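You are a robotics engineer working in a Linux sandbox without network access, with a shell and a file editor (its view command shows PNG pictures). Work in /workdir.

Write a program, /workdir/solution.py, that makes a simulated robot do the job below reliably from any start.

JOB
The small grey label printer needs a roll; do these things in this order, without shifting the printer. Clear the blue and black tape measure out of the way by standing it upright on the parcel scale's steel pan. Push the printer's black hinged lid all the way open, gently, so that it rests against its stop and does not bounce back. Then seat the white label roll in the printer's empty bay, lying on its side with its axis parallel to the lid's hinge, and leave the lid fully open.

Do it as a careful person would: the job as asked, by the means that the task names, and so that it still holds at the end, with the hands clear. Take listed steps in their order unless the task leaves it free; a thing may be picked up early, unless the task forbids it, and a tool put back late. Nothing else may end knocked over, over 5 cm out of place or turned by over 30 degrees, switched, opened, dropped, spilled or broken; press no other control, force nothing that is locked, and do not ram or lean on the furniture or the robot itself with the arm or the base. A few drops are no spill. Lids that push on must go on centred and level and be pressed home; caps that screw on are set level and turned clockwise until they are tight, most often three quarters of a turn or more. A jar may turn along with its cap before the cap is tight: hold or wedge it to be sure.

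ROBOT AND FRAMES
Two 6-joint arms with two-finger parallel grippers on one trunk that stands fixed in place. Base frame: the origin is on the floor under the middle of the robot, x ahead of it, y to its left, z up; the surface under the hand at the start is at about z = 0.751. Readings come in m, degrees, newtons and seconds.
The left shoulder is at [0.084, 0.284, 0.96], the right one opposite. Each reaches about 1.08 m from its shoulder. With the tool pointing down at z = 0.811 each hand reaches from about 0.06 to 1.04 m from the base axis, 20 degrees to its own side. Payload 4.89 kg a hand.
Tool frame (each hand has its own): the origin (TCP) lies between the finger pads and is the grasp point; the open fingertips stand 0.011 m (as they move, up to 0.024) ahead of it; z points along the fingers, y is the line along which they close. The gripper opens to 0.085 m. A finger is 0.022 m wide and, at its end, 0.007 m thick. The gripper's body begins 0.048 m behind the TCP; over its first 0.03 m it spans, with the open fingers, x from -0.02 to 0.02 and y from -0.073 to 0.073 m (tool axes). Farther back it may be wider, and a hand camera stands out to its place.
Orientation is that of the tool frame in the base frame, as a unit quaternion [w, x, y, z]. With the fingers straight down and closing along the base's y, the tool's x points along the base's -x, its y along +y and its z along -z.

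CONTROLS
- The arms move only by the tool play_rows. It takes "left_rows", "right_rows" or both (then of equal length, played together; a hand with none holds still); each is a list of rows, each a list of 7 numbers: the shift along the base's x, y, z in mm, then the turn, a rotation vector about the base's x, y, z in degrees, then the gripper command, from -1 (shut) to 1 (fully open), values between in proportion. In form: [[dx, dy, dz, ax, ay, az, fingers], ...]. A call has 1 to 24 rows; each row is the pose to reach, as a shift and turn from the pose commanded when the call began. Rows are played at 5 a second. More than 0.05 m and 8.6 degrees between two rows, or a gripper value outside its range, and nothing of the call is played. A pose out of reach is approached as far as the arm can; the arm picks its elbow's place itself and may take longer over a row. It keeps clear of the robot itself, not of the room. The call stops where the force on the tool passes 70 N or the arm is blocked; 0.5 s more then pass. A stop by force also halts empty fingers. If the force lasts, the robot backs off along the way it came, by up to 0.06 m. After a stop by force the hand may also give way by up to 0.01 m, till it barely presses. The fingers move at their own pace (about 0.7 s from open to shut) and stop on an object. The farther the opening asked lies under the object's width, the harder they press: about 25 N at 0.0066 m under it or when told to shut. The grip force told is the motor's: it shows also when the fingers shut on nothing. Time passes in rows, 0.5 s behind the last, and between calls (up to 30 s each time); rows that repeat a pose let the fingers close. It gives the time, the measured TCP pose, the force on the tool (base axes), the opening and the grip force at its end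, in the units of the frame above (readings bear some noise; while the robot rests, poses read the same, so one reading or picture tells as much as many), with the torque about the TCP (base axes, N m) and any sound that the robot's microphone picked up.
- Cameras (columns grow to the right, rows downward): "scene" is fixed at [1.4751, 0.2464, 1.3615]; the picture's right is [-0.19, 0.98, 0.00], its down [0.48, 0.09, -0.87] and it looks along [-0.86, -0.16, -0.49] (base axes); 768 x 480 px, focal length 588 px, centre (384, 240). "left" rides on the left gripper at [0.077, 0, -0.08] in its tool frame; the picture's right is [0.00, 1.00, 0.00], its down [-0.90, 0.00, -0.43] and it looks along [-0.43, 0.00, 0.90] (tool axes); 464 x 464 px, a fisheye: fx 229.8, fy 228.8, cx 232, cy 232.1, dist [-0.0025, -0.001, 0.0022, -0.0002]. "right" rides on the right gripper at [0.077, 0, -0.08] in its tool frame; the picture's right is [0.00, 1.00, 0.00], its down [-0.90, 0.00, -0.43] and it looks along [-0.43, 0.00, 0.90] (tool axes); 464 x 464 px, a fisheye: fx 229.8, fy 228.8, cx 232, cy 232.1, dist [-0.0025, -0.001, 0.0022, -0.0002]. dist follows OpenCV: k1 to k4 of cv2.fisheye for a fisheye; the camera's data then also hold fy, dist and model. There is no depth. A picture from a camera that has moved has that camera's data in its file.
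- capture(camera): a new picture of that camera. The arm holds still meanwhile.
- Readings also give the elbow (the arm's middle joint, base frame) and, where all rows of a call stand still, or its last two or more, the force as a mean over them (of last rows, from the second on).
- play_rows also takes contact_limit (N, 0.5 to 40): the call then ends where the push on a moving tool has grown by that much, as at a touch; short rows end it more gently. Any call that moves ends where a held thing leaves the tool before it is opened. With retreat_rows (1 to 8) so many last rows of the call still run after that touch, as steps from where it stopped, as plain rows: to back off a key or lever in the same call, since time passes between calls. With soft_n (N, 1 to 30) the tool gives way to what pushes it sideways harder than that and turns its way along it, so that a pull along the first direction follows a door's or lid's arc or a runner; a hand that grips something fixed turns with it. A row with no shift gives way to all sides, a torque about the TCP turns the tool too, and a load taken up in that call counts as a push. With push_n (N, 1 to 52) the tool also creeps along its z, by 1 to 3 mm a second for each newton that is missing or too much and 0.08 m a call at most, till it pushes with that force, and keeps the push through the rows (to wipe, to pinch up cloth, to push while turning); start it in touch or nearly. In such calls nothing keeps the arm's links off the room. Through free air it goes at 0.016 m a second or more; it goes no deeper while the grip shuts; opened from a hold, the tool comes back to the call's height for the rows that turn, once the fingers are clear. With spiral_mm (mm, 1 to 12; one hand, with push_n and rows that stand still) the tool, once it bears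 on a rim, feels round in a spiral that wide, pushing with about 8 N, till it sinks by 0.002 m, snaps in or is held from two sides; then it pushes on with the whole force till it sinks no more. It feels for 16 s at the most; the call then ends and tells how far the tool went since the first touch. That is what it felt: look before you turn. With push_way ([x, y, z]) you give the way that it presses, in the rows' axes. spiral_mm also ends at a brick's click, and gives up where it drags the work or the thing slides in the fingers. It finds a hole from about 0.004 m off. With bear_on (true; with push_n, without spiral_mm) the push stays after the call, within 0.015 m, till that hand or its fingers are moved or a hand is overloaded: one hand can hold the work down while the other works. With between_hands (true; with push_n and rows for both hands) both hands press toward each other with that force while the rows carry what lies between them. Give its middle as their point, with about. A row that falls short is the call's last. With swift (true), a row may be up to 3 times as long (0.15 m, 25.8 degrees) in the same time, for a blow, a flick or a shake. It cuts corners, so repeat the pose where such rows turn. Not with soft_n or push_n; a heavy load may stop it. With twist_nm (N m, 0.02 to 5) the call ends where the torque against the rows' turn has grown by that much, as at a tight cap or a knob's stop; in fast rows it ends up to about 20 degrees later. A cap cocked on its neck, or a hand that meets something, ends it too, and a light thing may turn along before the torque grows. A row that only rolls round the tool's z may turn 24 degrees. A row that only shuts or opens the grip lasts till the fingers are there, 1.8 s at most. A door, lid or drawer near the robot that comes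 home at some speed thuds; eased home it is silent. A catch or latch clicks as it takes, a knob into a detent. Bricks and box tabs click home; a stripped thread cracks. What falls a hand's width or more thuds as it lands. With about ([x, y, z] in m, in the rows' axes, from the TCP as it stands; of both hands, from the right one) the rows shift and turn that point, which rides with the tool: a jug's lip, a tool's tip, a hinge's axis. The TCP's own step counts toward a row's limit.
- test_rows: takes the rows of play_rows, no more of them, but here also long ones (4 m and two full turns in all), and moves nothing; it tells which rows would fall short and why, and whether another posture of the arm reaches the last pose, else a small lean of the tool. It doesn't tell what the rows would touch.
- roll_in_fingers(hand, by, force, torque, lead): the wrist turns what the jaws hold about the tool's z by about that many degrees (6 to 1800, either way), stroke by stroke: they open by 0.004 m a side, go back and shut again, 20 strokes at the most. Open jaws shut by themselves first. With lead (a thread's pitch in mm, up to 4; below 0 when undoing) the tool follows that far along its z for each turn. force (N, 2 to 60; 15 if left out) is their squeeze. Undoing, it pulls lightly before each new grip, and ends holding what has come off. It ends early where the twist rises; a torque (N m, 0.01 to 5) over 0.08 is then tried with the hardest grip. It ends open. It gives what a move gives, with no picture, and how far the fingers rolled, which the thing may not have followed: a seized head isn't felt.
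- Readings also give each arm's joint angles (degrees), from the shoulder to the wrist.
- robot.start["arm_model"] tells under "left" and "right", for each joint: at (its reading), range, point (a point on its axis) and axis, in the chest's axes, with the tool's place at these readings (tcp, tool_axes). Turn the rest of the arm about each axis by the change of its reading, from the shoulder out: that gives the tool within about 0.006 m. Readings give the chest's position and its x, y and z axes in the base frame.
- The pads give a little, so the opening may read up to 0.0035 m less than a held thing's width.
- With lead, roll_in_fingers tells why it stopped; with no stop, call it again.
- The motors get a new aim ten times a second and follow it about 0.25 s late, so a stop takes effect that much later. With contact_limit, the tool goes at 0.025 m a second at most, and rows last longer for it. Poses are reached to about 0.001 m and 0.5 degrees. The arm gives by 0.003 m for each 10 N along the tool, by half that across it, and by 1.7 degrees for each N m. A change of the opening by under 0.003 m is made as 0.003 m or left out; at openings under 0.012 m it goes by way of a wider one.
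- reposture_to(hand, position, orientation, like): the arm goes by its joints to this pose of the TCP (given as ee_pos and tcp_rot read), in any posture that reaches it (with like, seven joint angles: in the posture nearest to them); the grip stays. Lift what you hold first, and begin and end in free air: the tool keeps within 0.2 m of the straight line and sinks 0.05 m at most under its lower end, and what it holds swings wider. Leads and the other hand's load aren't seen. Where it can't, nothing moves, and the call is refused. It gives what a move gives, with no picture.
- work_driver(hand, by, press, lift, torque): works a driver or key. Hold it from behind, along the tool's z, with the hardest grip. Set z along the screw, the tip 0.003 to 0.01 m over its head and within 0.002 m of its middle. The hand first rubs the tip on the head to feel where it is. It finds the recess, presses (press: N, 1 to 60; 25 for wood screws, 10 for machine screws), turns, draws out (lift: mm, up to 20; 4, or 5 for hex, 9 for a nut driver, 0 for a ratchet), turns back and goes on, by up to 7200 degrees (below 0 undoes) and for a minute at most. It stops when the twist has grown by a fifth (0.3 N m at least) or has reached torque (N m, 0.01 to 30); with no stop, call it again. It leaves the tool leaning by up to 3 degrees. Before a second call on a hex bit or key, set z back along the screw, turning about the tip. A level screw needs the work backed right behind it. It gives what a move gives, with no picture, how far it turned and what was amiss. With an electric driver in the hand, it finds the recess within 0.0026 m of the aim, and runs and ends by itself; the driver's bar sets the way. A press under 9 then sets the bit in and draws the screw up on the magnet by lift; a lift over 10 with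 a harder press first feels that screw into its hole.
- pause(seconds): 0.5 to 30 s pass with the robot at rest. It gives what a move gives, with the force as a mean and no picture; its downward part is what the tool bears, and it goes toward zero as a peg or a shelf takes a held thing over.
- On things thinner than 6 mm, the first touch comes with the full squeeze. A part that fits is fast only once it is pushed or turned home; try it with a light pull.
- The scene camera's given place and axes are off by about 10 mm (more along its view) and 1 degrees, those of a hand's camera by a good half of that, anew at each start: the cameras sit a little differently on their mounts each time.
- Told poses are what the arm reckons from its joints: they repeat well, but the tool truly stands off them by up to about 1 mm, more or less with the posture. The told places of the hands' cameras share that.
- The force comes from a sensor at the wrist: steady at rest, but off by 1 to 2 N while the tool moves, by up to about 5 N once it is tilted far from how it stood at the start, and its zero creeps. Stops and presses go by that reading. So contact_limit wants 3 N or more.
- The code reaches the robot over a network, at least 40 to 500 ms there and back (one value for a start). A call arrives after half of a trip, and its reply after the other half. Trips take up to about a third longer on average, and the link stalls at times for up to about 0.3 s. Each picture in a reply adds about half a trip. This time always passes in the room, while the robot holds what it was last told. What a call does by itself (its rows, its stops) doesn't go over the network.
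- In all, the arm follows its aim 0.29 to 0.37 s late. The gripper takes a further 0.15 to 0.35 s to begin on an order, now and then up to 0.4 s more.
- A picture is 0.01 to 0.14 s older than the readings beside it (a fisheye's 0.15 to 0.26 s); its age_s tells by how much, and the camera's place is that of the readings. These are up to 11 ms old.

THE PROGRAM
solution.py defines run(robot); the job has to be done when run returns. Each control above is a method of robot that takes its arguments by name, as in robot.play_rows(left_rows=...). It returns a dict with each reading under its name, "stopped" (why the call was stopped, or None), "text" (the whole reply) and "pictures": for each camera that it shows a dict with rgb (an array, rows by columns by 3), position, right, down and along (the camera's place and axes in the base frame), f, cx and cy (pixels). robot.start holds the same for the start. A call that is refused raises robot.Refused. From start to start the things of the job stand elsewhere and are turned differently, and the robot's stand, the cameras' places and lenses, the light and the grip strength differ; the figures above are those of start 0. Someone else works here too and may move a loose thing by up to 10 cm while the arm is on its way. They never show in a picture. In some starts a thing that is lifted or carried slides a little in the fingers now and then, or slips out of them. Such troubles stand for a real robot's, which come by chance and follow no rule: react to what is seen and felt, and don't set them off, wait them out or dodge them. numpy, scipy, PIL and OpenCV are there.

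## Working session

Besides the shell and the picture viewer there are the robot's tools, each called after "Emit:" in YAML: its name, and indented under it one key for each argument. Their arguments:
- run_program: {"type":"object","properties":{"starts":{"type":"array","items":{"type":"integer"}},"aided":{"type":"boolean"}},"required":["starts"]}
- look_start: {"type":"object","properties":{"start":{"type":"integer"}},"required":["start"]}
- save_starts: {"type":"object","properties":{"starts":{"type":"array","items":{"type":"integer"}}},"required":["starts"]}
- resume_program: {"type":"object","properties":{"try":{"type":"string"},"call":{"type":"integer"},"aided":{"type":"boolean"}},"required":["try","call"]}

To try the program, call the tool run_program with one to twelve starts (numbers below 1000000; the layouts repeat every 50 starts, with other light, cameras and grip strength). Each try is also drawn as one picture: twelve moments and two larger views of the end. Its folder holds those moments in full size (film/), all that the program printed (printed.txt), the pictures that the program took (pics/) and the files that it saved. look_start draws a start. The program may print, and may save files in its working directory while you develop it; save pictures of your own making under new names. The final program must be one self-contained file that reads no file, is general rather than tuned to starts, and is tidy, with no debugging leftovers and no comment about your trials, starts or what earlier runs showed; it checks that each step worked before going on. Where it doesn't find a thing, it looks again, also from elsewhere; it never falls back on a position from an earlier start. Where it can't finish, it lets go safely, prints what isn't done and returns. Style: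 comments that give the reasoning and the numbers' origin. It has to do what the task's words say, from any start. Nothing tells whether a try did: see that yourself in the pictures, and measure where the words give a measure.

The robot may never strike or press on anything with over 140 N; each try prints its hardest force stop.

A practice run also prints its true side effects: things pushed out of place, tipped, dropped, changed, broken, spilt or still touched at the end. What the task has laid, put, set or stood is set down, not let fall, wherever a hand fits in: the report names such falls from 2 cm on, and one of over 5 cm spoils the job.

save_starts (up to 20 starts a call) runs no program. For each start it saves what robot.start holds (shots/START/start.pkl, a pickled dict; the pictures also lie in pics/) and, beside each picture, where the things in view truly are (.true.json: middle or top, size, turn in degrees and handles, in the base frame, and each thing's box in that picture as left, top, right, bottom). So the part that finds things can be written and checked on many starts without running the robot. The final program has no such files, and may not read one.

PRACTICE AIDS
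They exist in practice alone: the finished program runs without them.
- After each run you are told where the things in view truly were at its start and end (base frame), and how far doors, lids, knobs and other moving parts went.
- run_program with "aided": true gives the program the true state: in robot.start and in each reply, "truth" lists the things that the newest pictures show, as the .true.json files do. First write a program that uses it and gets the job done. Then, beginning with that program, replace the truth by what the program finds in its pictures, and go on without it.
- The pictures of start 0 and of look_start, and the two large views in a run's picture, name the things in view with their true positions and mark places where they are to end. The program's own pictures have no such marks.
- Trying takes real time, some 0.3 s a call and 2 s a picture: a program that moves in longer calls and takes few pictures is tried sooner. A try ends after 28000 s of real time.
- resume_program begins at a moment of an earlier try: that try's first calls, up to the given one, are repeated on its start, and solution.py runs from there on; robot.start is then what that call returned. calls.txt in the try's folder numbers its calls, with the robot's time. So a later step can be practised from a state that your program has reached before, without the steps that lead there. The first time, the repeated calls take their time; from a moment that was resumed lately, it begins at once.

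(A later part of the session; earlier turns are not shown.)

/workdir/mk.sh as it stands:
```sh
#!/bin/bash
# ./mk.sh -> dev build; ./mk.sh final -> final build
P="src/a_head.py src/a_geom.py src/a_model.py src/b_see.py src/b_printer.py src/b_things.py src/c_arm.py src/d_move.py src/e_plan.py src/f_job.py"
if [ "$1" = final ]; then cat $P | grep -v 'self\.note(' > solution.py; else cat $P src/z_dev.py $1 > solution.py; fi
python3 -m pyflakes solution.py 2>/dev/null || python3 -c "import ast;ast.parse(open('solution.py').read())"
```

Emit:
run_program:
  starts: [300,304,307,310,313,318,324,331,336,344]

```text
start 300: the program ran to its end; ended at 420 s after 134 calls; force stops 0; side effects: none; picture: runs/057_start300/film.png
truly, at the start (base frame, m): tape measure middle [0.889, 0.233, 0.911], turned -88.0 degrees; scale platter top [0.848, -0.099, 0.814], turned -88.0 degrees; printer lid middle [0.888, 0.233, 0.872], turned to -0.0 degrees (shut 0.0, open 100.0); label roll middle [0.359, 0.141, 0.793], turned 122.0 degrees; bench lamp switch middle [0.506, 0.455, 1.146], turned to 8.0 degrees (shut -8.0, open 8.0); daylight lamp box middle [0.565, -0.32, 0.866], turned -88.0 degrees; tare button middle [0.686, -0.167, 0.802], slid to -0.0 (shut 0.0, open 0.003); short carton flap middle [0.818, -0.366, 1.05], turned to 120.0 degrees (shut 0.0, open 120.0); scale switch middle [0.689, -0.233, 0.802], turned to 8.0 degrees (shut -8.0, open 8.0); daylight lamp box middle [0.569, -0.455, 0.866], turned -83.0 degrees; daylight lamp box middle [0.764, -0.441, 0.877], turned 2.0 degrees; parcel scale middle [0.818, -0.1, 0.785], turned -88.0 degrees
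truly, at the end (base frame, m): tape measure middle [0.849, -0.099, 0.848], turned -169.0 degrees; printer lid middle [0.964, 0.237, 0.932], turned to 100.0 degrees (shut 0.0, open 100.0); label roll middle [0.887, 0.233, 0.812], turned -87.0 degrees; long carton flap middle [0.681, -0.636, 1.055], turned to 120.0 degrees (shut 0.0, open 120.0); daylight lamp box middle [0.569, -0.455, 0.866], turned -83.0 degrees; daylight lamp box middle [0.577, -0.59, 0.866], turned -92.0 degrees; daylight lamp box middle [0.565, -0.32, 0.866], turned -88.0 degrees
truly, parts that move: printer lid turns from 0 (shut) to 100 (open) degrees: -0 at the start, -0 to 100 on the way, 100 at the end; bench lamp switch turns from -8 (shut) to 8 (open) degrees: 8 at the start, 8 to 8 on the way, 8 at the end; tare button slides from 0 (shut) to 3 (open) mm: -0 at the start, -0 to -0 on the way, -0 at the end; short carton flap turns from 0 (shut) to 120 (open) degrees: 120 at the start, 120 to 120 on the way, 120 at the end; scale switch turns from -8 (shut) to 8 (open) degrees: 8 at the start, 8 to 8 on the way, 8 at the end; long carton flap turns from 0 (shut) to 120 (open) degrees: 120 at the start, 120 to 120 on the way, 120 at the end; printer switch turns from -8 (shut) to 8 (open) degrees: -8 at the start, -8 to -8 on the way, -8 at the end; print button slides from 0 (shut) to 3 (open) mm: -0 at the start, -0 to -0 on the way, -0 at the end

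start 304: the program ran to its end; ended at 371 s after 124 calls; force stops 0; side effects: none; picture: runs/057_start304/film.png
truly, at the start (base frame, m): tape measure middle [0.944, 0.177, 0.909], turned -85.0 degrees; scale platter top [0.877, -0.225, 0.812], turned 3.0 degrees; printer lid middle [0.942, 0.177, 0.87], turned to -0.0 degrees (shut 0.0, open 100.0); label roll middle [0.51, -0.106, 0.791], turned -164.0 degrees; cleaning rag middle [0.436, 0.256, 0.753], its own corners [[0.293, 0.291, 0.752], [0.295, 0.288, 0.754], [0.548, 0.344, 0.754], [0.548, 0.346, 0.752]], 52% lying open; daylight lamp box middle [0.644, -0.39, 0.864], turned -85.0 degrees; print button middle [0.826, 0.212, 0.879], slid to -0.0 (shut 0.0, open 0.003); printer switch middle [0.833, 0.123, 0.879], turned to -8.0 degrees (shut -8.0, open 8.0)
truly, at the end (base frame, m): tape measure middle [0.823, -0.186, 0.846], turned -175.0 degrees; scale platter top [0.877, -0.225, 0.812], turned 3.0 degrees; printer lid middle [1.014, 0.18, 0.93], turned to 100.0 degrees (shut 0.0, open 100.0); label roll middle [0.937, 0.176, 0.81], turned -86.0 degrees; daylight lamp box middle [0.653, -0.524, 0.864], turned -80.0 degrees; long carton flap middle [0.773, -0.7, 1.054], turned to 120.0 degrees (shut 0.0, open 120.0)
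truly, parts that move: printer lid turns from 0 (shut) to 100 (open) degrees: -0 at the start, -0 to 100 on the way, 100 at the end; print button slides from 0 (shut) to 3 (open) mm: -0 at the start, -0 to -0 on the way, -0 at the end; printer switch turns from -8 (shut) to 8 (open) degrees: -8 at the start, -8 to -8 on the way, -8 at the end; long carton flap turns from 0 (shut) to 120 (open) degrees: 120 at the start, -0.2 to 120 on the way, 120 at the end; long carton flap turns from 0 (shut) to 120 (open) degrees: -0.2 at the start, -0.2 to -0.2 on the way, -0.2 at the end; long carton flap turns from 0 (shut) to 120 (open) degrees: 120 at the start, 120 to 120 on the way, 120 at the end; short carton flap turns from 0 (shut) to 120 (open) degrees: 120 at the start, 120 to 120 on the way, 120 at the end; tare button slides from 0 (shut) to 3 (open) mm: -0 at the start, -0 to -0 on the way, -0 at the end

start 307: the program ran to its end; ended at 341 s after 124 calls; force stops 0; side effects: none; picture: runs/057_start307/film.png
truly, at the start (base frame, m): tape measure middle [0.844, 0.2, 0.912], turned -88.0 degrees; scale platter top [0.724, -0.129, 0.816], turned 179.0 degrees; printer lid middle [0.842, 0.2, 0.874], turned to -0.0 degrees (shut 0.0, open 100.0); label roll middle [0.367, -0.183, 0.795], turned -86.0 degrees; bench lamp switch middle [0.46, 0.422, 1.148], turned to 8.0 degrees (shut -8.0, open 8.0); short carton flap middle [0.775, -0.399, 1.052], turned to 120.0 degrees (shut 0.0, open 120.0); daylight lamp box middle [0.521, -0.354, 0.868], turned -88.0 degrees; print button middle [0.727, 0.241, 0.882], slid to -0.0 (shut 0.0, open 0.003); printer switch middle [0.731, 0.151, 0.882], turned to -8.0 degrees (shut -8.0, open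 8.0); scale switch middle [0.6, 0.037, 0.803], turned to 8.0 degrees (shut -8.0, open 8.0); cleaning rag middle [0.34, 0.3, 0.756], its own corners [[0.198, 0.341, 0.756], [0.2, 0.338, 0.758], [0.455, 0.383, 0.758], [0.455, 0.385, 0.756]], 52% lying open; parcel scale middle [0.725, -0.099, 0.787], turned 179.0 degrees; tare button middle [0.665, 0.036, 0.803], slid to -0.0 (shut 0.0, open 0.003); daylight lamp box middle [0.525, -0.489, 0.868], turned -83.0 degrees; label printer middle [0.76, 0.197, 0.818], turned -88.0 degrees
truly, at the end (base frame, m): tape measure middle [0.723, -0.131, 0.849], turned -142.0 degrees; scale platter top [0.724, -0.129, 0.816], turned 179.0 degrees; printer lid middle [0.916, 0.205, 0.934], turned to 100.0 degrees (shut 0.0, open 100.0); label roll middle [0.838, 0.203, 0.814], turned -87.0 degrees; long carton flap middle [0.638, -0.669, 1.057], turned to 120.0 degrees (shut 0.0, open 120.0); daylight lamp box middle [0.525, -0.489, 0.868], turned -83.0 degrees; daylight lamp box middle [0.534, -0.623, 0.868], turned -92.0 degrees; daylight lamp box middle [0.521, -0.354, 0.868], turned -88.0 degrees; short carton flap middle [0.775, -0.399, 1.052], turned to 120.0 degrees (shut 0.0, open 120.0)
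truly, parts that move: printer lid turns from 0 (shut) to 100 (open) degrees: -0 at the start, -0 to 100 on the way, 100 at the end; bench lamp switch turns from -8 (shut) to 8 (open) degrees: 8 at the start, 8 to 8 on the way, 8 at the end; short carton flap turns from 0 (shut) to 120 (open) degrees: 120 at the start, 120 to 120 on the way, 120 at the end; print button slides from 0 (shut) to 3 (open) mm: -0 at the start, -0 to -0 on the way, -0 at the end; printer switch turns from -8 (shut) to 8 (open) degrees: -8 at the start, -8 to -8 on the way, -8 at the end; scale switch turns from -8 (shut) to 8 (open) degrees: 8 at the start, 8 to 8 on the way, 8 at the end; tare button slides from 0 (shut) to 3 (open) mm: -0 at the start, -0 to -0 on the way, -0 at the end; long carton flap turns from 0 (shut) to 120 (open) degrees: 120 at the start, 120 to 120 on the way, 120 at the end

start 310: the program ran to its end; ended at 423 s after 125 calls; force stops 0; side effects: none; picture: runs/057_start310/film.png
truly, at the start (base frame, m): tape measure middle [0.951, 0.273, 0.911], turned -83.0 degrees; scale platter top [0.92, -0.116, 0.815], turned -76.0 degrees; printer lid middle [0.949, 0.273, 0.872], turned to -0.0 degrees (shut 0.0, open 100.0); label roll middle [0.47, -0.049, 0.794], turned -145.0 degrees; bench lamp switch middle [0.551, 0.466, 1.147], turned to 8.0 degrees (shut -8.0, open 8.0); daylight lamp box middle [0.669, -0.303, 0.867], turned -83.0 degrees; cleaning rag middle [0.44, 0.336, 0.755], its own corners [[0.296, 0.367, 0.754], [0.298, 0.364, 0.756], [0.55, 0.428, 0.756], [0.55, 0.43, 0.755]], 52% lying open; tare button middle [0.775, -0.215, 0.802], slid to -0.0 (shut 0.0, open 0.003); daylight lamp box middle [0.682, -0.437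, 0.867], turned -78.0 degrees; short carton flap middle [0.925, -0.329, 1.051], turned to 120.0 degrees (shut 0.0, open 120.0); scale switch middle [0.79, -0.278, 0.802], turned to 8.0 degrees (shut -8.0, open 8.0)
truly, at the end (base frame, m): tape measure middle [0.859, -0.082, 0.848], turned -176.0 degrees; scale platter top [0.92, -0.116, 0.815], turned -76.0 degrees; printer lid middle [1.022, 0.281, 0.932], turned to 100.0 degrees (shut 0.0, open 100.0); label roll middle [0.945, 0.274, 0.813], turned -83.0 degrees; long carton flap middle [0.808, -0.609, 1.056], turned to 120.0 degrees (shut 0.0, open 120.0)
truly, parts that move: printer lid turns from 0 (shut) to 100 (open) degrees: -0 at the start, -0 to 100 on the way, 100 at the end; bench lamp switch turns from -8 (shut) to 8 (open) degrees: 8 at the start, 8 to 8 on the way, 8 at the end; tare button slides from 0 (shut) to 3 (open) mm: -0 at the start, -0 to -0 on the way, -0 at the end; short carton flap turns from 0 (shut) to 120 (open) degrees: 120 at the start, 120 to 120 on the way, 120 at the end; scale switch turns from -8 (shut) to 8 (open) degrees: 8 at the start, 8 to 8 on the way, 8 at the end; long carton flap turns from 0 (shut) to 120 (open) degrees: 120 at the start, -0.2 to 120 on the way, 120 at the end; printer switch turns from -8 (shut) to 8 (open) degrees: -8 at the start, -8 to -8 on the way, -8 at the end; print button slides from 0 (shut) to 3 (open) mm: -0 at the start, -0 to -0 on the way, -0 at the end

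start 313: the program ran to its end; ended at 361 s after 122 calls; force stops 0; side effects: none; picture: runs/057_start313/film.png
truly, at the start (base frame, m): tape measure middle [0.687, -0.065, 0.906], turned 52.0 degrees; scale platter top [0.933, 0.161, 0.809], turned 52.0 degrees; printer lid middle [0.688, -0.066, 0.867], turned to -0.0 degrees (shut 0.0, open 100.0); label roll middle [0.96, -0.207, 0.788], turned 58.0 degrees; long carton flap middle [0.697, 0.435, 0.996], turned to -0.2 degrees (shut 0.0, open 120.0); long carton flap middle [0.791, 0.361, 0.996], turned to -0.2 degrees (shut 0.0, open 120.0); label printer plug middle [0.588, -0.289, 0.821], turned 142.0 degrees; print button middle [0.749, -0.171, 0.876], slid to -0.0 (shut 0.0, open 0.003); packed carton middle [0.744, 0.398, 0.872], turned 52.0 degrees
truly, at the end (base frame, m): tape measure middle [0.877, 0.089, 0.843], turned 52.0 degrees; scale platter top [0.933, 0.161, 0.809], turned 52.0 degrees; printer lid middle [0.63, -0.021, 0.927], turned to 100.0 degrees (shut 0.0, open 100.0); label roll middle [0.691, -0.068, 0.807], turned 52.0 degrees; long carton flap middle [0.697, 0.435, 0.996], turned to -0.2 degrees (shut 0.0, open 120.0)
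truly, parts that move: printer lid turns from 0 (shut) to 100 (open) degrees: -0 at the start, -0 to 100 on the way, 100 at the end; long carton flap turns from 0 (shut) to 120 (open) degrees: -0.2 at the start, -0.2 to -0.2 on the way, -0.2 at the end; long carton flap turns from 0 (shut) to 120 (open) degrees: -0.2 at the start, -0.2 to -0.2 on the way, -0.2 at the end; print button slides from 0 (shut) to 3 (open) mm: -0 at the start, -0 to -0 on the way, -0 at the end; long carton flap turns from 0 (shut) to 120 (open) degrees: -0.2 at the start, -0.2 to -0.2 on the way, -0.2 at the end; printer switch turns from -8 (shut) to 8 (open) degrees: -8 at the start, -8 to -8 on the way, -8 at the end; tare button slides from 0 (shut) to 3 (open) mm: -0 at the start, -0 to -0 on the way, -0 at the end; short carton flap turns from 0 (shut) to 120 (open) degrees: 120 at the start, 120 to 120 on the way, 120 at the end

start 318: the program ran to its end; ended at 378 s after 135 calls; force stops 0; side effects: none; picture: runs/057_start318/film.png
truly, at the start (base frame, m): tape measure middle [0.89, 0.088, 0.898], turned -95.0 degrees; scale platter top [0.806, -0.235, 0.801], turned -95.0 degrees; printer lid middle [0.889, 0.088, 0.859], turned to -0.0 degrees (shut 0.0, open 100.0); label roll middle [0.477, -0.08, 0.78], turned 11.0 degrees; bench lamp switch middle [0.539, 0.359, 1.134], turned to 8.0 degrees (shut -8.0, open 8.0); daylight lamp box middle [0.497, -0.418, 0.853], turned -95.0 degrees; tare button middle [0.637, -0.282, 0.789], slid to -0.0 (shut 0.0, open 0.003); short carton flap middle [0.742, -0.496, 1.038], turned to 120.0 degrees (shut 0.0, open 120.0); scale switch middle [0.631, -0.347, 0.789], turned to 8.0 degrees (shut -8.0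, open 8.0); printer switch middle [0.772, 0.054, 0.868], turned to -8.0 degrees (shut -8.0, open 8.0); print button middle [0.78, 0.144, 0.868], slid to -0.0 (shut 0.0, open 0.003)
truly, at the end (base frame, m): tape measure middle [0.804, -0.231, 0.835], turned 146.0 degrees; scale platter top [0.806, -0.235, 0.801], turned -95.0 degrees; printer lid middle [0.962, 0.084, 0.919], turned to 100.0 degrees (shut 0.0, open 100.0); label roll middle [0.885, 0.093, 0.8], turned 85.0 degrees; bench lamp switch middle [0.539, 0.359, 1.134], turned to 8.0 degrees (shut -8.0, open 8.0); long carton flap middle [0.57, -0.746, 1.043], turned to 120.0 degrees (shut 0.0, open 120.0); short carton flap middle [0.742, -0.496, 1.038], turned to 120.0 degrees (shut 0.0, open 120.0); daylight lamp box middle [0.482, -0.552, 0.853], turned -90.0 degrees; daylight lamp box middle [0.497, -0.418, 0.853], turned -95.0 degrees; daylight lamp box middle [0.473, -0.687, 0.853], turned -99.0 degrees
truly, parts that move: printer lid turns from 0 (shut) to 100 (open) degrees: -0 at the start, -0 to 100 on the way, 100 at the end; bench lamp switch turns from -8 (shut) to 8 (open) degrees: 8 at the start, 8 to 8 on the way, 8 at the end; tare button slides from 0 (shut) to 3 (open) mm: -0 at the start, -0 to -0 on the way, -0 at the end; short carton flap turns from 0 (shut) to 120 (open) degrees: 120 at the start, 120 to 120 on the way, 120 at the end; scale switch turns from -8 (shut) to 8 (open) degrees: 8 at the start, 8 to 8 on the way, 8 at the end; printer switch turns from -8 (shut) to 8 (open) degrees: -8 at the start, -8 to -8 on the way, -8 at the end; print button slides from 0 (shut) to 3 (open) mm: -0 at the start, -0 to -0 on the way, -0 at the end; long carton flap turns from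 0 (shut) to 120 (open) degrees: 120 at the start, 120 to 120 on the way, 120 at the end

start 324: the program ran to its end; ended at 343 s after 124 calls; force stops 0; side effects: none; picture: runs/057_start324/film.png
truly, at the start (base frame, m): tape measure middle [0.873, 0.224, 0.903], turned -86.0 degrees; scale platter top [0.797, -0.188, 0.807], turned 97.0 degrees; printer lid middle [0.872, 0.224, 0.864], turned to -0.0 degrees (shut 0.0, open 100.0); label roll middle [0.464, 0.097, 0.786], turned -156.0 degrees; bench lamp switch middle [0.482, 0.432, 1.139], turned to 8.0 degrees (shut -8.0, open 8.0); print button middle [0.756, 0.26, 0.873], slid to -0.0 (shut 0.0, open 0.003); printer switch middle [0.763, 0.171, 0.873], turned to -8.0 degrees (shut -8.0, open 8.0); daylight lamp box middle [0.57, -0.341, 0.859], turned -86.0 degrees; cleaning rag middle [0.366, 0.307, 0.747], its own corners [[0.223, 0.342, 0.747], [0.225, 0.339, 0.748], [0.479, 0.394, 0.748], [0.479, 0.396, 0.747]], 52% lying open
truly, at the end (base frame, m): tape measure middle [0.794, -0.185, 0.84], turned -164.0 degrees; scale platter top [0.797, -0.188, 0.807], turned 97.0 degrees; printer lid middle [0.945, 0.229, 0.925], turned to 100.0 degrees (shut 0.0, open 100.0); label roll middle [0.867, 0.225, 0.805], turned -86.0 degrees; long carton flap middle [0.697, -0.652, 1.048], turned to 120.0 degrees (shut 0.0, open 120.0); daylight lamp box middle [0.578, -0.475, 0.859], turned -81.0 degrees; daylight lamp box middle [0.592, -0.61, 0.859], turned -90.0 degrees; daylight lamp box middle [0.57, -0.341, 0.859], turned -86.0 degrees
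truly, parts that move: printer lid turns from 0 (shut) to 100 (open) degrees: -0 at the start, -0 to 100 on the way, 100 at the end; bench lamp switch turns from -8 (shut) to 8 (open) degrees: 8 at the start, 8 to 8 on the way, 8 at the end; print button slides from 0 (shut) to 3 (open) mm: -0 at the start, -0 to -0 on the way, -0 at the end; printer switch turns from -8 (shut) to 8 (open) degrees: -8 at the start, -8 to -8 on the way, -8 at the end; long carton flap turns from 0 (shut) to 120 (open) degrees: 120 at the start, 120 to 120 on the way, 120 at the end; scale switch turns from -8 (shut) to 8 (open) degrees: 8 at the start, 8 to 8 on the way, 8 at the end; tare button slides from 0 (shut) to 3 (open) mm: -0 at the start, -0 to -0 on the way, -0 at the end; short carton flap turns from 0 (shut) to 120 (open) degrees: 120 at the start, 120 to 120 on the way, 120 at the end

start 331: the program ran to its end; ended at 385 s after 132 calls; force stops 0; side effects: none; picture: runs/057_start331/film.png
truly, at the start (base frame, m): tape measure middle [0.876, 0.244, 0.9], turned -84.0 degrees; scale platter top [0.855, -0.09, 0.803], turned -84.0 degrees; printer lid middle [0.874, 0.243, 0.861], turned to -0.0 degrees (shut 0.0, open 100.0); label roll middle [0.475, -0.131, 0.782], turned 167.0 degrees; bench lamp switch middle [0.479, 0.441, 1.136], turned to 8.0 degrees (shut -8.0, open 8.0); daylight lamp box middle [0.588, -0.329, 0.855], turned -84.0 degrees; tare button middle [0.699, -0.169, 0.791], slid to -0.0 (shut 0.0, open 0.003)
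truly, at the end (base frame, m): tape measure middle [0.851, -0.083, 0.837], turned -142.0 degrees; scale platter top [0.855, -0.09, 0.803], turned -84.0 degrees; printer lid middle [0.947, 0.25, 0.921], turned to 100.0 degrees (shut 0.0, open 100.0); label roll middle [0.87, 0.241, 0.802], turned -84.0 degrees; bench lamp switch middle [0.479, 0.441, 1.136], turned to 8.0 degrees (shut -8.0, open 8.0); long carton flap middle [0.723, -0.637, 1.045], turned to 120.0 degrees (shut 0.0, open 120.0); daylight lamp box middle [0.6, -0.464, 0.855], turned -79.0 degrees; daylight lamp box middle [0.617, -0.598, 0.855], turned -88.0 degrees
truly, parts that move: printer lid turns from 0 (shut) to 100 (open) degrees: -0 at the start, -0 to 100 on the way, 100 at the end; bench lamp switch turns from -8 (shut) to 8 (open) degrees: 8 at the start, 8 to 8 on the way, 8 at the end; tare button slides from 0 (shut) to 3 (open) mm: -0 at the start, -0 to -0 on the way, -0 at the end; long carton flap turns from 0 (shut) to 120 (open) degrees: 120 at the start, 120 to 120 on the way, 120 at the end; printer switch turns from -8 (shut) to 8 (open) degrees: -8 at the start, -8 to -8 on the way, -8 at the end; print button slides from 0 (shut) to 3 (open) mm: -0 at the start, -0 to -0 on the way, -0 at the end; long carton flap turns from 0 (shut) to 120 (open) degrees: 120 at the start, 120 to 120 on the way, 120 at the end; scale switch turns from -8 (shut) to 8 (open) degrees: 8 at the start, 8 to 8 on the way, 8 at the end

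start 336: the program ran to its end; ended at 368 s after 126 calls; force stops 0; side effects: none; picture: runs/057_start336/film.png
truly, at the start (base frame, m): tape measure middle [0.881, 0.24, 0.916], turned -88.0 degrees; scale platter top [0.857, -0.166, 0.819], turned -88.0 degrees; printer lid middle [0.88, 0.24, 0.877], turned to -0.0 degrees (shut 0.0, open 100.0); label roll middle [0.315, 0.184, 0.798], turned 111.0 degrees; bench lamp switch middle [0.499, 0.465, 1.152], turned to 8.0 degrees (shut -8.0, open 8.0); daylight lamp box middle [0.553, -0.311, 0.871], turned -88.0 degrees; short carton flap middle [0.806, -0.359, 1.056], turned to 120.0 degrees (shut 0.0, open 120.0); tare button middle [0.694, -0.233, 0.807], slid to -0.0 (shut 0.0, open 0.003); scale switch middle [0.696, -0.298, 0.807], turned to 8.0 degrees (shut -8.0, open 8.0); daylight lamp box middle [0.556, -0.446, 0.871], turned -83.0 degrees; daylight lamp box middle [0.751, -0.434, 0.882], turned 2.0 degrees; parcel scale middle [0.827, -0.167, 0.79], turned -88.0 degrees
truly, at the end (base frame, m): tape measure middle [0.85, -0.159, 0.853], turned 154.0 degrees; scale platter top [0.857, -0.166, 0.819], turned -88.0 degrees; printer lid middle [0.953, 0.243, 0.937], turned to 100.0 degrees (shut 0.0, open 100.0); label roll middle [0.875, 0.243, 0.818], turned 92.0 degrees; bench lamp switch middle [0.499, 0.465, 1.152], turned to 8.0 degrees (shut -8.0, open 8.0); long carton flap middle [0.666, -0.628, 1.061], turned to 120.0 degrees (shut 0.0, open 120.0); daylight lamp box middle [0.556, -0.446, 0.871], turned -83.0 degrees; daylight lamp box middle [0.563, -0.581, 0.871], turned -92.0 degrees; daylight lamp box middle [0.553, -0.311, 0.871], turned -88.0 degrees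; daylight lamp box middle [0.565, -0.711, 0.871], turned -85.0 degrees
truly, parts that move: printer lid turns from 0 (shut) to 100 (open) degrees: -0 at the start, -0 to 100 on the way, 100 at the end; bench lamp switch turns from -8 (shut) to 8 (open) degrees: 8 at the start, 8 to 8 on the way, 8 at the end; short carton flap turns from 0 (shut) to 120 (open) degrees: 120 at the start, 120 to 120 on the way, 120 at the end; tare button slides from 0 (shut) to 3 (open) mm: -0 at the start, -0 to -0 on the way, -0 at the end; scale switch turns from -8 (shut) to 8 (open) degrees: 8 at the start, 8 to 8 on the way, 8 at the end; long carton flap turns from 0 (shut) to 120 (open) degrees: 120 at the start, 120 to 120 on the way, 120 at the end; printer switch turns from -8 (shut) to 8 (open) degrees: -8 at the start, -8 to -8 on the way, -8 at the end; print button slides from 0 (shut) to 3 (open) mm: -0 at the start, -0 to -0 on the way, -0 at the end

start 344: the program ran to its end; ended at 399 s after 142 calls; force stops 0; side effects: none; picture: runs/057_start344/film.png
truly, at the start (base frame, m): tape measure middle [0.915, 0.144, 0.911], turned -95.0 degrees; scale platter top [0.835, -0.243, 0.814], turned -98.0 degrees; printer lid middle [0.913, 0.145, 0.872], turned to -0.0 degrees (shut 0.0, open 100.0); label roll middle [0.392, -0.007, 0.793], turned -18.0 degrees; bench lamp switch middle [0.563, 0.414, 1.147], turned to 8.0 degrees (shut -8.0, open 8.0); daylight lamp box middle [0.523, -0.363, 0.866], turned -95.0 degrees; short carton flap middle [0.768, -0.44, 1.051], turned to 120.0 degrees (shut 0.0, open 120.0); tare button middle [0.663, -0.28, 0.802], slid to -0.0 (shut 0.0, open 0.003); print button middle [0.805, 0.2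, 0.881], slid to -0.0 (shut 0.0, open 0.003); cleaning rag middle [0.428, 0.31, 0.755], its own corners [[0.293, 0.368, 0.754], [0.294, 0.365, 0.756], [0.554, 0.377, 0.756], [0.554, 0.379, 0.754]], 52% lying open; scale switch middle [0.654, -0.345, 0.802], turned to 8.0 degrees (shut -8.0, open 8.0)
truly, at the end (base frame, m): tape measure middle [0.792, -0.14, 0.848], turned -176.0 degrees; scale platter top [0.835, -0.243, 0.814], turned -98.0 degrees; printer lid middle [0.986, 0.137, 0.932], turned to 100.0 degrees (shut 0.0, open 100.0); label roll middle [0.909, 0.146, 0.812], turned 85.0 degrees; bench lamp switch middle [0.563, 0.414, 1.147], turned to 8.0 degrees (shut -8.0, open 8.0); long carton flap middle [0.597, -0.69, 1.055], turned to 120.0 degrees (shut 0.0, open 120.0); daylight lamp box middle [0.509, -0.497, 0.866], turned -90.0 degrees; short carton flap middle [0.768, -0.44, 1.051], turned to 120.0 degrees (shut 0.0, open 120.0); daylight lamp box middle [0.5, -0.632, 0.866], turned -99.0 degrees; daylight lamp box middle [0.523, -0.363, 0.866], turned -95.0 degrees
truly, parts that move: printer lid turns from 0 (shut) to 100 (open) degrees: -0 at the start, -0 to 100 on the way, 100 at the end; bench lamp switch turns from -8 (shut) to 8 (open) degrees: 8 at the start, 8 to 8 on the way, 8 at the end; short carton flap turns from 0 (shut) to 120 (open) degrees: 120 at the start, 120 to 120 on the way, 120 at the end; tare button slides from 0 (shut) to 3 (open) mm: -0 at the start, -0 to -0 on the way, -0 at the end; print button slides from 0 (shut) to 3 (open) mm: -0 at the start, -0 to -0 on the way, -0 at the end; scale switch turns from -8 (shut) to 8 (open) degrees: 8 at the start, 8 to 8 on the way, 8 at the end; long carton flap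 turns from 0 (shut) to 120 (open) degrees: 120 at the start, 120 to 120 on the way, 120 at the end; printer switch turns from -8 (shut) to 8 (open) degrees: -8 at the start, -8 to -8 on the way, -8 at the end
```

```bash
cd /workdir && ls runs/057_start300; head -c 600 runs/057_start300/calls.txt; echo; sed -n 58,112p runs/057_start300/calls.txt | cut -c1-150
```

```text
calls.txt
film
film.png
pics
printed.txt
solution.py
1 3.6 s play_rows
2 9.1 s play_rows
3 9.5 s capture
4 15.9 s play_rows
5 18.0 s play_rows
6 18.5 s capture
7 23.0 s play_rows
8 23.4 s capture
9 30.3 s play_rows
10 34.2 s play_rows
11 34.7 s capture
12 41.8 s play_rows
13 43.9 s play_rows
14 44.3 s capture
15 48.9 s play_rows
16 49.5 s capture
17 52.9 s play_rows
18 53.3 s capture
19 61.4 s play_rows
20 63.5 s play_rows
21 63.8 s capture
22 70.0 s play_rows
23 75.8 s play_rows
24 77.1 s play_rows
25 77.5 s capture
26 95.4 s play_rows
27 95.9 s capture
28 98.0 s play_rows
29 101.5 s play_rows
30 104.2 s play_rows
31 105.9 s play_rows
32 122.5 
58 201.7 s play_rows
59 204.1 s play_rows
60 205.6 s play_rows
61 209.9 s play_rows
62 211.4 s play_rows
63 212.7 s play_rows
64 216.5 s play_rows
65 218.5 s play_rows
66 219.8 s play_rows
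67 223.2 s play_rows
68 225.5 s play_rows
69 226.8 s play_rows
70 230.6 s play_rows
71 232.6 s play_rows
72 238.5 s play_rows
73 244.5 s play_rows
74 247.2 s play_rows
75 248.6 s pause
76 250.4 s play_rows
77 252.1 s play_rows
78 253.7 s play_rows
79 255.4 s play_rows
80 257.1 s play_rows
81 258.7 s play_rows
82 260.5 s play_rows
83 262.2 s play_rows
84 263.9 s play_rows
85 265.6 s play_rows
86 267.3 s play_rows
87 269.0 s play_rows
88 270.6 s play_rows
89 272.3 s play_rows
90 274.8 s play_rows
91 276.5 s play_rows
92 280.1 s play_rows
93 280.6 s capture
94 285.0 s play_rows
95 285.4 s capture
96 292.0 s play_rows
97 294.1 s play_rows
98 294.5 s capture
99 298.6 s play_rows
100 299.0 s capture
101 306.2 s play_rows
102 306.7 s capture
103 308.3 s play_rows
104 312.5 s play_rows
105 314.8 s play_rows
106 316.6 s play_rows
107 335.3 s play_rows
108 339.0 s play_rows
109 345.9 s play_rows
110 347.8 s play_rows
111 351.8 s play_rows
112 354.1 s play_rows
```

View /workdir/runs/057_start300/film.png

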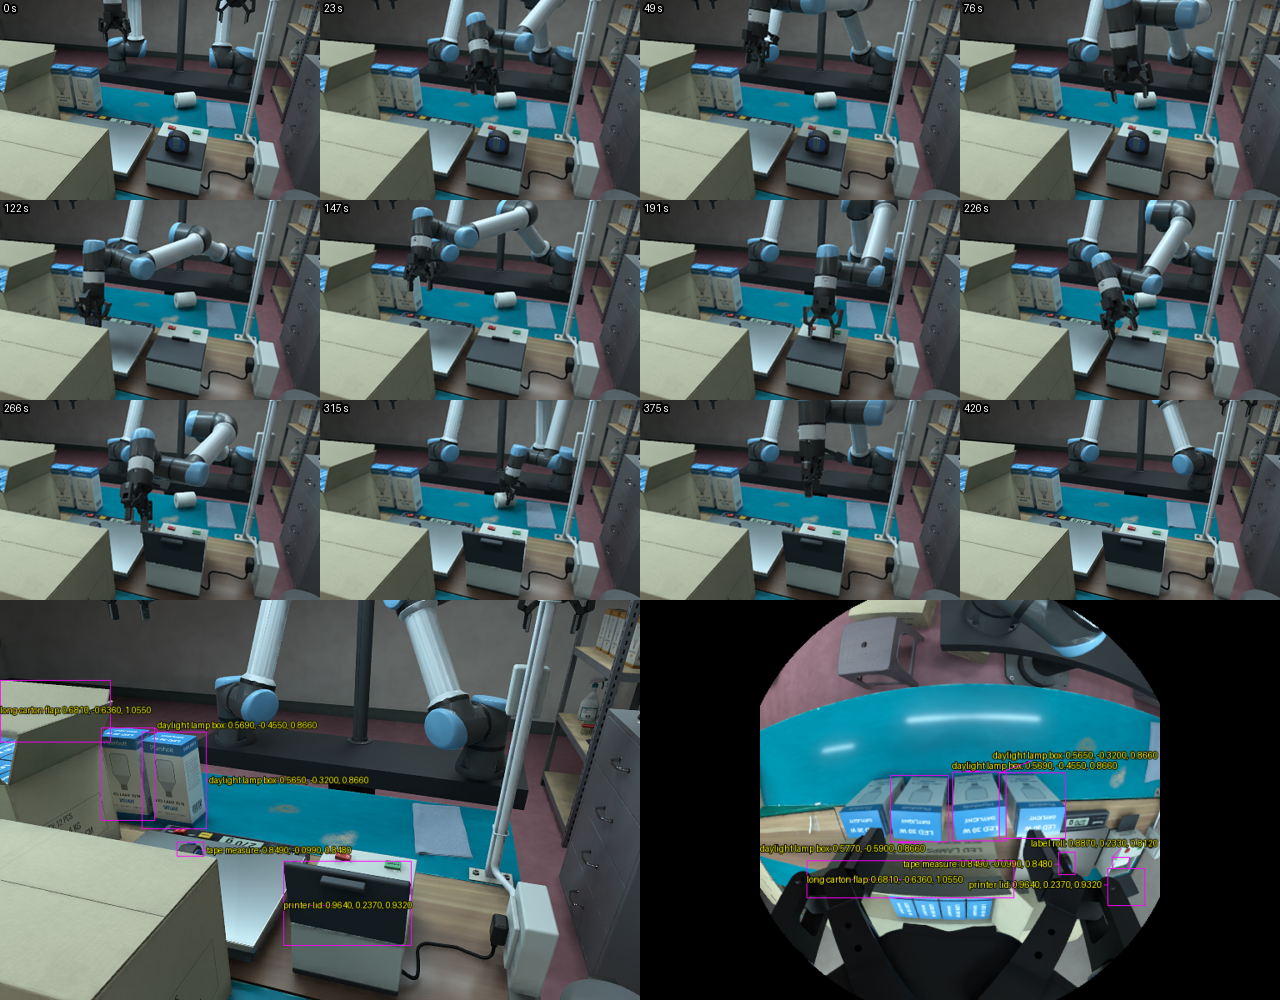

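```bash
cd /workdir && ./mk.sh
```

```text
(no output)
```

Emit:
run_program:
  starts: [300,304]
  aided: true

```text
start 300: the program ran to its end; ended at 404 s after 126 calls; force stops 0; side effects: none; picture: runs/058_start300/film.png
truly, at the start (base frame, m): tape measure middle [0.889, 0.233, 0.911], turned -88.0 degrees; scale platter top [0.848, -0.099, 0.814], turned -88.0 degrees; printer lid middle [0.888, 0.233, 0.872], turned to -0.0 degrees (shut 0.0, open 100.0); label roll middle [0.359, 0.141, 0.793], turned 122.0 degrees; bench lamp switch middle [0.506, 0.455, 1.146], turned to 8.0 degrees (shut -8.0, open 8.0); daylight lamp box middle [0.565, -0.32, 0.866], turned -88.0 degrees; tare button middle [0.686, -0.167, 0.802], slid to -0.0 (shut 0.0, open 0.003); short carton flap middle [0.818, -0.366, 1.05], turned to 120.0 degrees (shut 0.0, open 120.0); scale switch middle [0.689, -0.233, 0.802], turned to 8.0 degrees (shut -8.0, open 8.0); daylight lamp box middle [0.569, -0.455, 0.866], turned -83.0 degrees; daylight lamp box middle [0.764, -0.441, 0.877], turned 2.0 degrees; parcel scale middle [0.818, -0.1, 0.785], turned -88.0 degrees
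truly, at the end (base frame, m): tape measure middle [0.848, -0.098, 0.848], turned -168.0 degrees; printer lid middle [0.962, 0.235, 0.932], turned to 100.0 degrees (shut 0.0, open 100.0); label roll middle [0.884, 0.234, 0.812], turned -88.0 degrees; long carton flap middle [0.681, -0.636, 1.055], turned to 120.0 degrees (shut 0.0, open 120.0); daylight lamp box middle [0.569, -0.455, 0.866], turned -83.0 degrees; daylight lamp box middle [0.577, -0.59, 0.866], turned -92.0 degrees; daylight lamp box middle [0.565, -0.32, 0.866], turned -88.0 degrees
truly, parts that move: printer lid turns from 0 (shut) to 100 (open) degrees: -0 at the start, -0 to 100 on the way, 100 at the end; bench lamp switch turns from -8 (shut) to 8 (open) degrees: 8 at the start, 8 to 8 on the way, 8 at the end; tare button slides from 0 (shut) to 3 (open) mm: -0 at the start, -0 to -0 on the way, -0 at the end; short carton flap turns from 0 (shut) to 120 (open) degrees: 120 at the start, 120 to 120 on the way, 120 at the end; scale switch turns from -8 (shut) to 8 (open) degrees: 8 at the start, 8 to 8 on the way, 8 at the end; long carton flap turns from 0 (shut) to 120 (open) degrees: 120 at the start, 120 to 120 on the way, 120 at the end; printer switch turns from -8 (shut) to 8 (open) degrees: -8 at the start, -8 to -8 on the way, -8 at the end; print button slides from 0 (shut) to 3 (open) mm: -0 at the start, -0 to -0 on the way, -0 at the end

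start 304: the program ran to its end; ended at 367 s after 124 calls; force stops 0; side effects: none; picture: runs/058_start304/film.png
truly, at the start (base frame, m): tape measure middle [0.944, 0.177, 0.909], turned -85.0 degrees; scale platter top [0.877, -0.225, 0.812], turned 3.0 degrees; printer lid middle [0.942, 0.177, 0.87], turned to -0.0 degrees (shut 0.0, open 100.0); label roll middle [0.51, -0.106, 0.791], turned -164.0 degrees; cleaning rag middle [0.436, 0.256, 0.753], its own corners [[0.293, 0.291, 0.752], [0.295, 0.288, 0.754], [0.548, 0.344, 0.754], [0.548, 0.346, 0.752]], 52% lying open; daylight lamp box middle [0.644, -0.39, 0.864], turned -85.0 degrees; print button middle [0.826, 0.212, 0.879], slid to -0.0 (shut 0.0, open 0.003); printer switch middle [0.833, 0.123, 0.879], turned to -8.0 degrees (shut -8.0, open 8.0)
truly, at the end (base frame, m): tape measure middle [0.832, -0.177, 0.846], turned 162.0 degrees; scale platter top [0.877, -0.225, 0.812], turned 3.0 degrees; printer lid middle [1.015, 0.182, 0.93], turned to 100.0 degrees (shut 0.0, open 100.0); label roll middle [0.937, 0.18, 0.811], turned -86.0 degrees; daylight lamp box middle [0.653, -0.524, 0.864], turned -80.0 degrees; long carton flap middle [0.773, -0.7, 1.054], turned to 120.0 degrees (shut 0.0, open 120.0)
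truly, parts that move: printer lid turns from 0 (shut) to 100 (open) degrees: -0 at the start, -0 to 100 on the way, 100 at the end; print button slides from 0 (shut) to 3 (open) mm: -0 at the start, -0 to -0 on the way, -0 at the end; printer switch turns from -8 (shut) to 8 (open) degrees: -8 at the start, -8 to -8 on the way, -8 at the end; long carton flap turns from 0 (shut) to 120 (open) degrees: 120 at the start, -0.2 to 120 on the way, 120 at the end; long carton flap turns from 0 (shut) to 120 (open) degrees: -0.2 at the start, -0.2 to -0.2 on the way, -0.2 at the end; long carton flap turns from 0 (shut) to 120 (open) degrees: 120 at the start, 120 to 120 on the way, 120 at the end; short carton flap turns from 0 (shut) to 120 (open) degrees: 120 at the start, 120 to 120 on the way, 120 at the end; tare button slides from 0 (shut) to 3 (open) mm: -0 at the start, -0 to -0 on the way, -0 at the end
```

```bash
cd /workdir && ./mk.sh final; for s in 300 304; do grep -E "touch|rocked|let go|probe|entry|arc|stop|seat|end|TROUBLE" runs/058_start$s/notes.txt | cut -c1-150; done
```

```text
#51 184s touch lid -0.0 [0. 0. 0.] [0. 0. 0.] F [0.5 0.5 0.4] gap 0.0703 0.0003 18.0761
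#54 191s rocked lid 3.8 [2. 1. 0.] [1. 0. 0.] F [ 4.1 -1.  -3.1] gap 0.0605
#55 193s let go lid 2.6 [1. 0. 0.] [1. 0. 0.] F [ 0.1 -0.5 -1.3] gap 0.0739 1.8
#61 207s probe lid 3.3 [1. 0. 0.] [1. 0. 0.] F [ 0.3 -0.8 -1.8] gap 0.0852 1.75 0.0017
#64 214s probe lid 2.6 [1. 0. 0.] [1. 0. 0.] F [ 0.2 -1.1 -1.1] gap 0.0852 0.85 0.0023
#67 221s probe lid 2.6 [1. 0. 0.] [1. 0. 0.] F [ 0.4 -1.5 -0.7] gap 0.0852 1.3 0.0021
#67 221s entry lid 2.6 [1. 0. 0.] [1. 0. 0.] F [ 0.4 -1.5 -0.7] gap 0.0852 0.0021 [1 0] [50 60 75 50]
#70 235s arc None lid 94.6 [1. 0. 0.] [1. 0. 0.] F [-0.1 -0.4  0. ] gap 0.0852
#82 256s stop lid 100.0 [1. 0. 0.] [1. 0. 0.] F [-3.  -0.8 -0.8] gap 0.0852 100.5
#104 335s seat lid 100.0 [1. 0. 0.] [1. 0. 0.] F [ 0.2  0.1 -4.7] gap 0.0797 0.0002
#126 404s end lid 100.0 [1. 0. 0.] [1. 0. 0.] F [ 0.7 -0.2 -0.7] gap 0.0845
#47 150s touch lid -0.0 [0. 0. 0.] [0. 0. 0.] F [ 2.  -0.3  0.3] gap 0.0699 -0.0013 27.2579
#50 156s rocked lid 2.8 [ 0. -1.  0.] [0. 0. 0.] F [ 7.6  2.9 -2.3] gap 0.06
#51 158s let go lid 2.6 [ 0. -1.  0.] [0. 0. 0.] F [ 3.   0.2 -0.8] gap 0.0743 1.5
#58 176s probe lid 3.1 [ 0. -1.  0.] [0. 0. 0.] F [ 2.6 -0.4 -0.6] gap 0.0851 1.75 0.0024
#61 182s probe lid 2.6 [ 0. -1.  0.] [0. 0. 0.] F [ 3.6 -0.2  1.2] gap 0.0851 0.85 0.0029
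#64 189s probe lid 2.7 [ 0. -1.  0.] [0. 0. 0.] F [ 2.6 -1.   0.2] gap 0.0851 1.3 0.0032
#64 189s entry lid 2.7 [ 0. -1.  0.] [0. 0. 0.] F [ 2.6 -1.   0.2] gap 0.0851 0.0032 [1 0] [45 54 85 66]
#67 203s arc None lid 94.8 [ 0. -1.  0.] [0. 0. 0.] F [ 3.5  0.6 -0.4] gap 0.0851
#78 218s stop lid 100.0 [ 0. -1.  0.] [0. 0. 0.] F [1.2 1.8 0.5] gap 0.0851 100.0
#100 292s seat lid 100.0 [ 0. -1.  0.] [0. 0. 0.] F [ 2.2 -1.  -2.4] gap 0.0791 0.0011
#124 367s end lid 100.0 [ 0. -1.  0.] [0. 0. 0.] F [-0.6 -0.2  0.1] gap 0.0835
```

```bash
cd /workdir && cmp solution.py final_v3.py && cmp solution.py runs/057_start300/solution.py && echo same
```

```text
same
```

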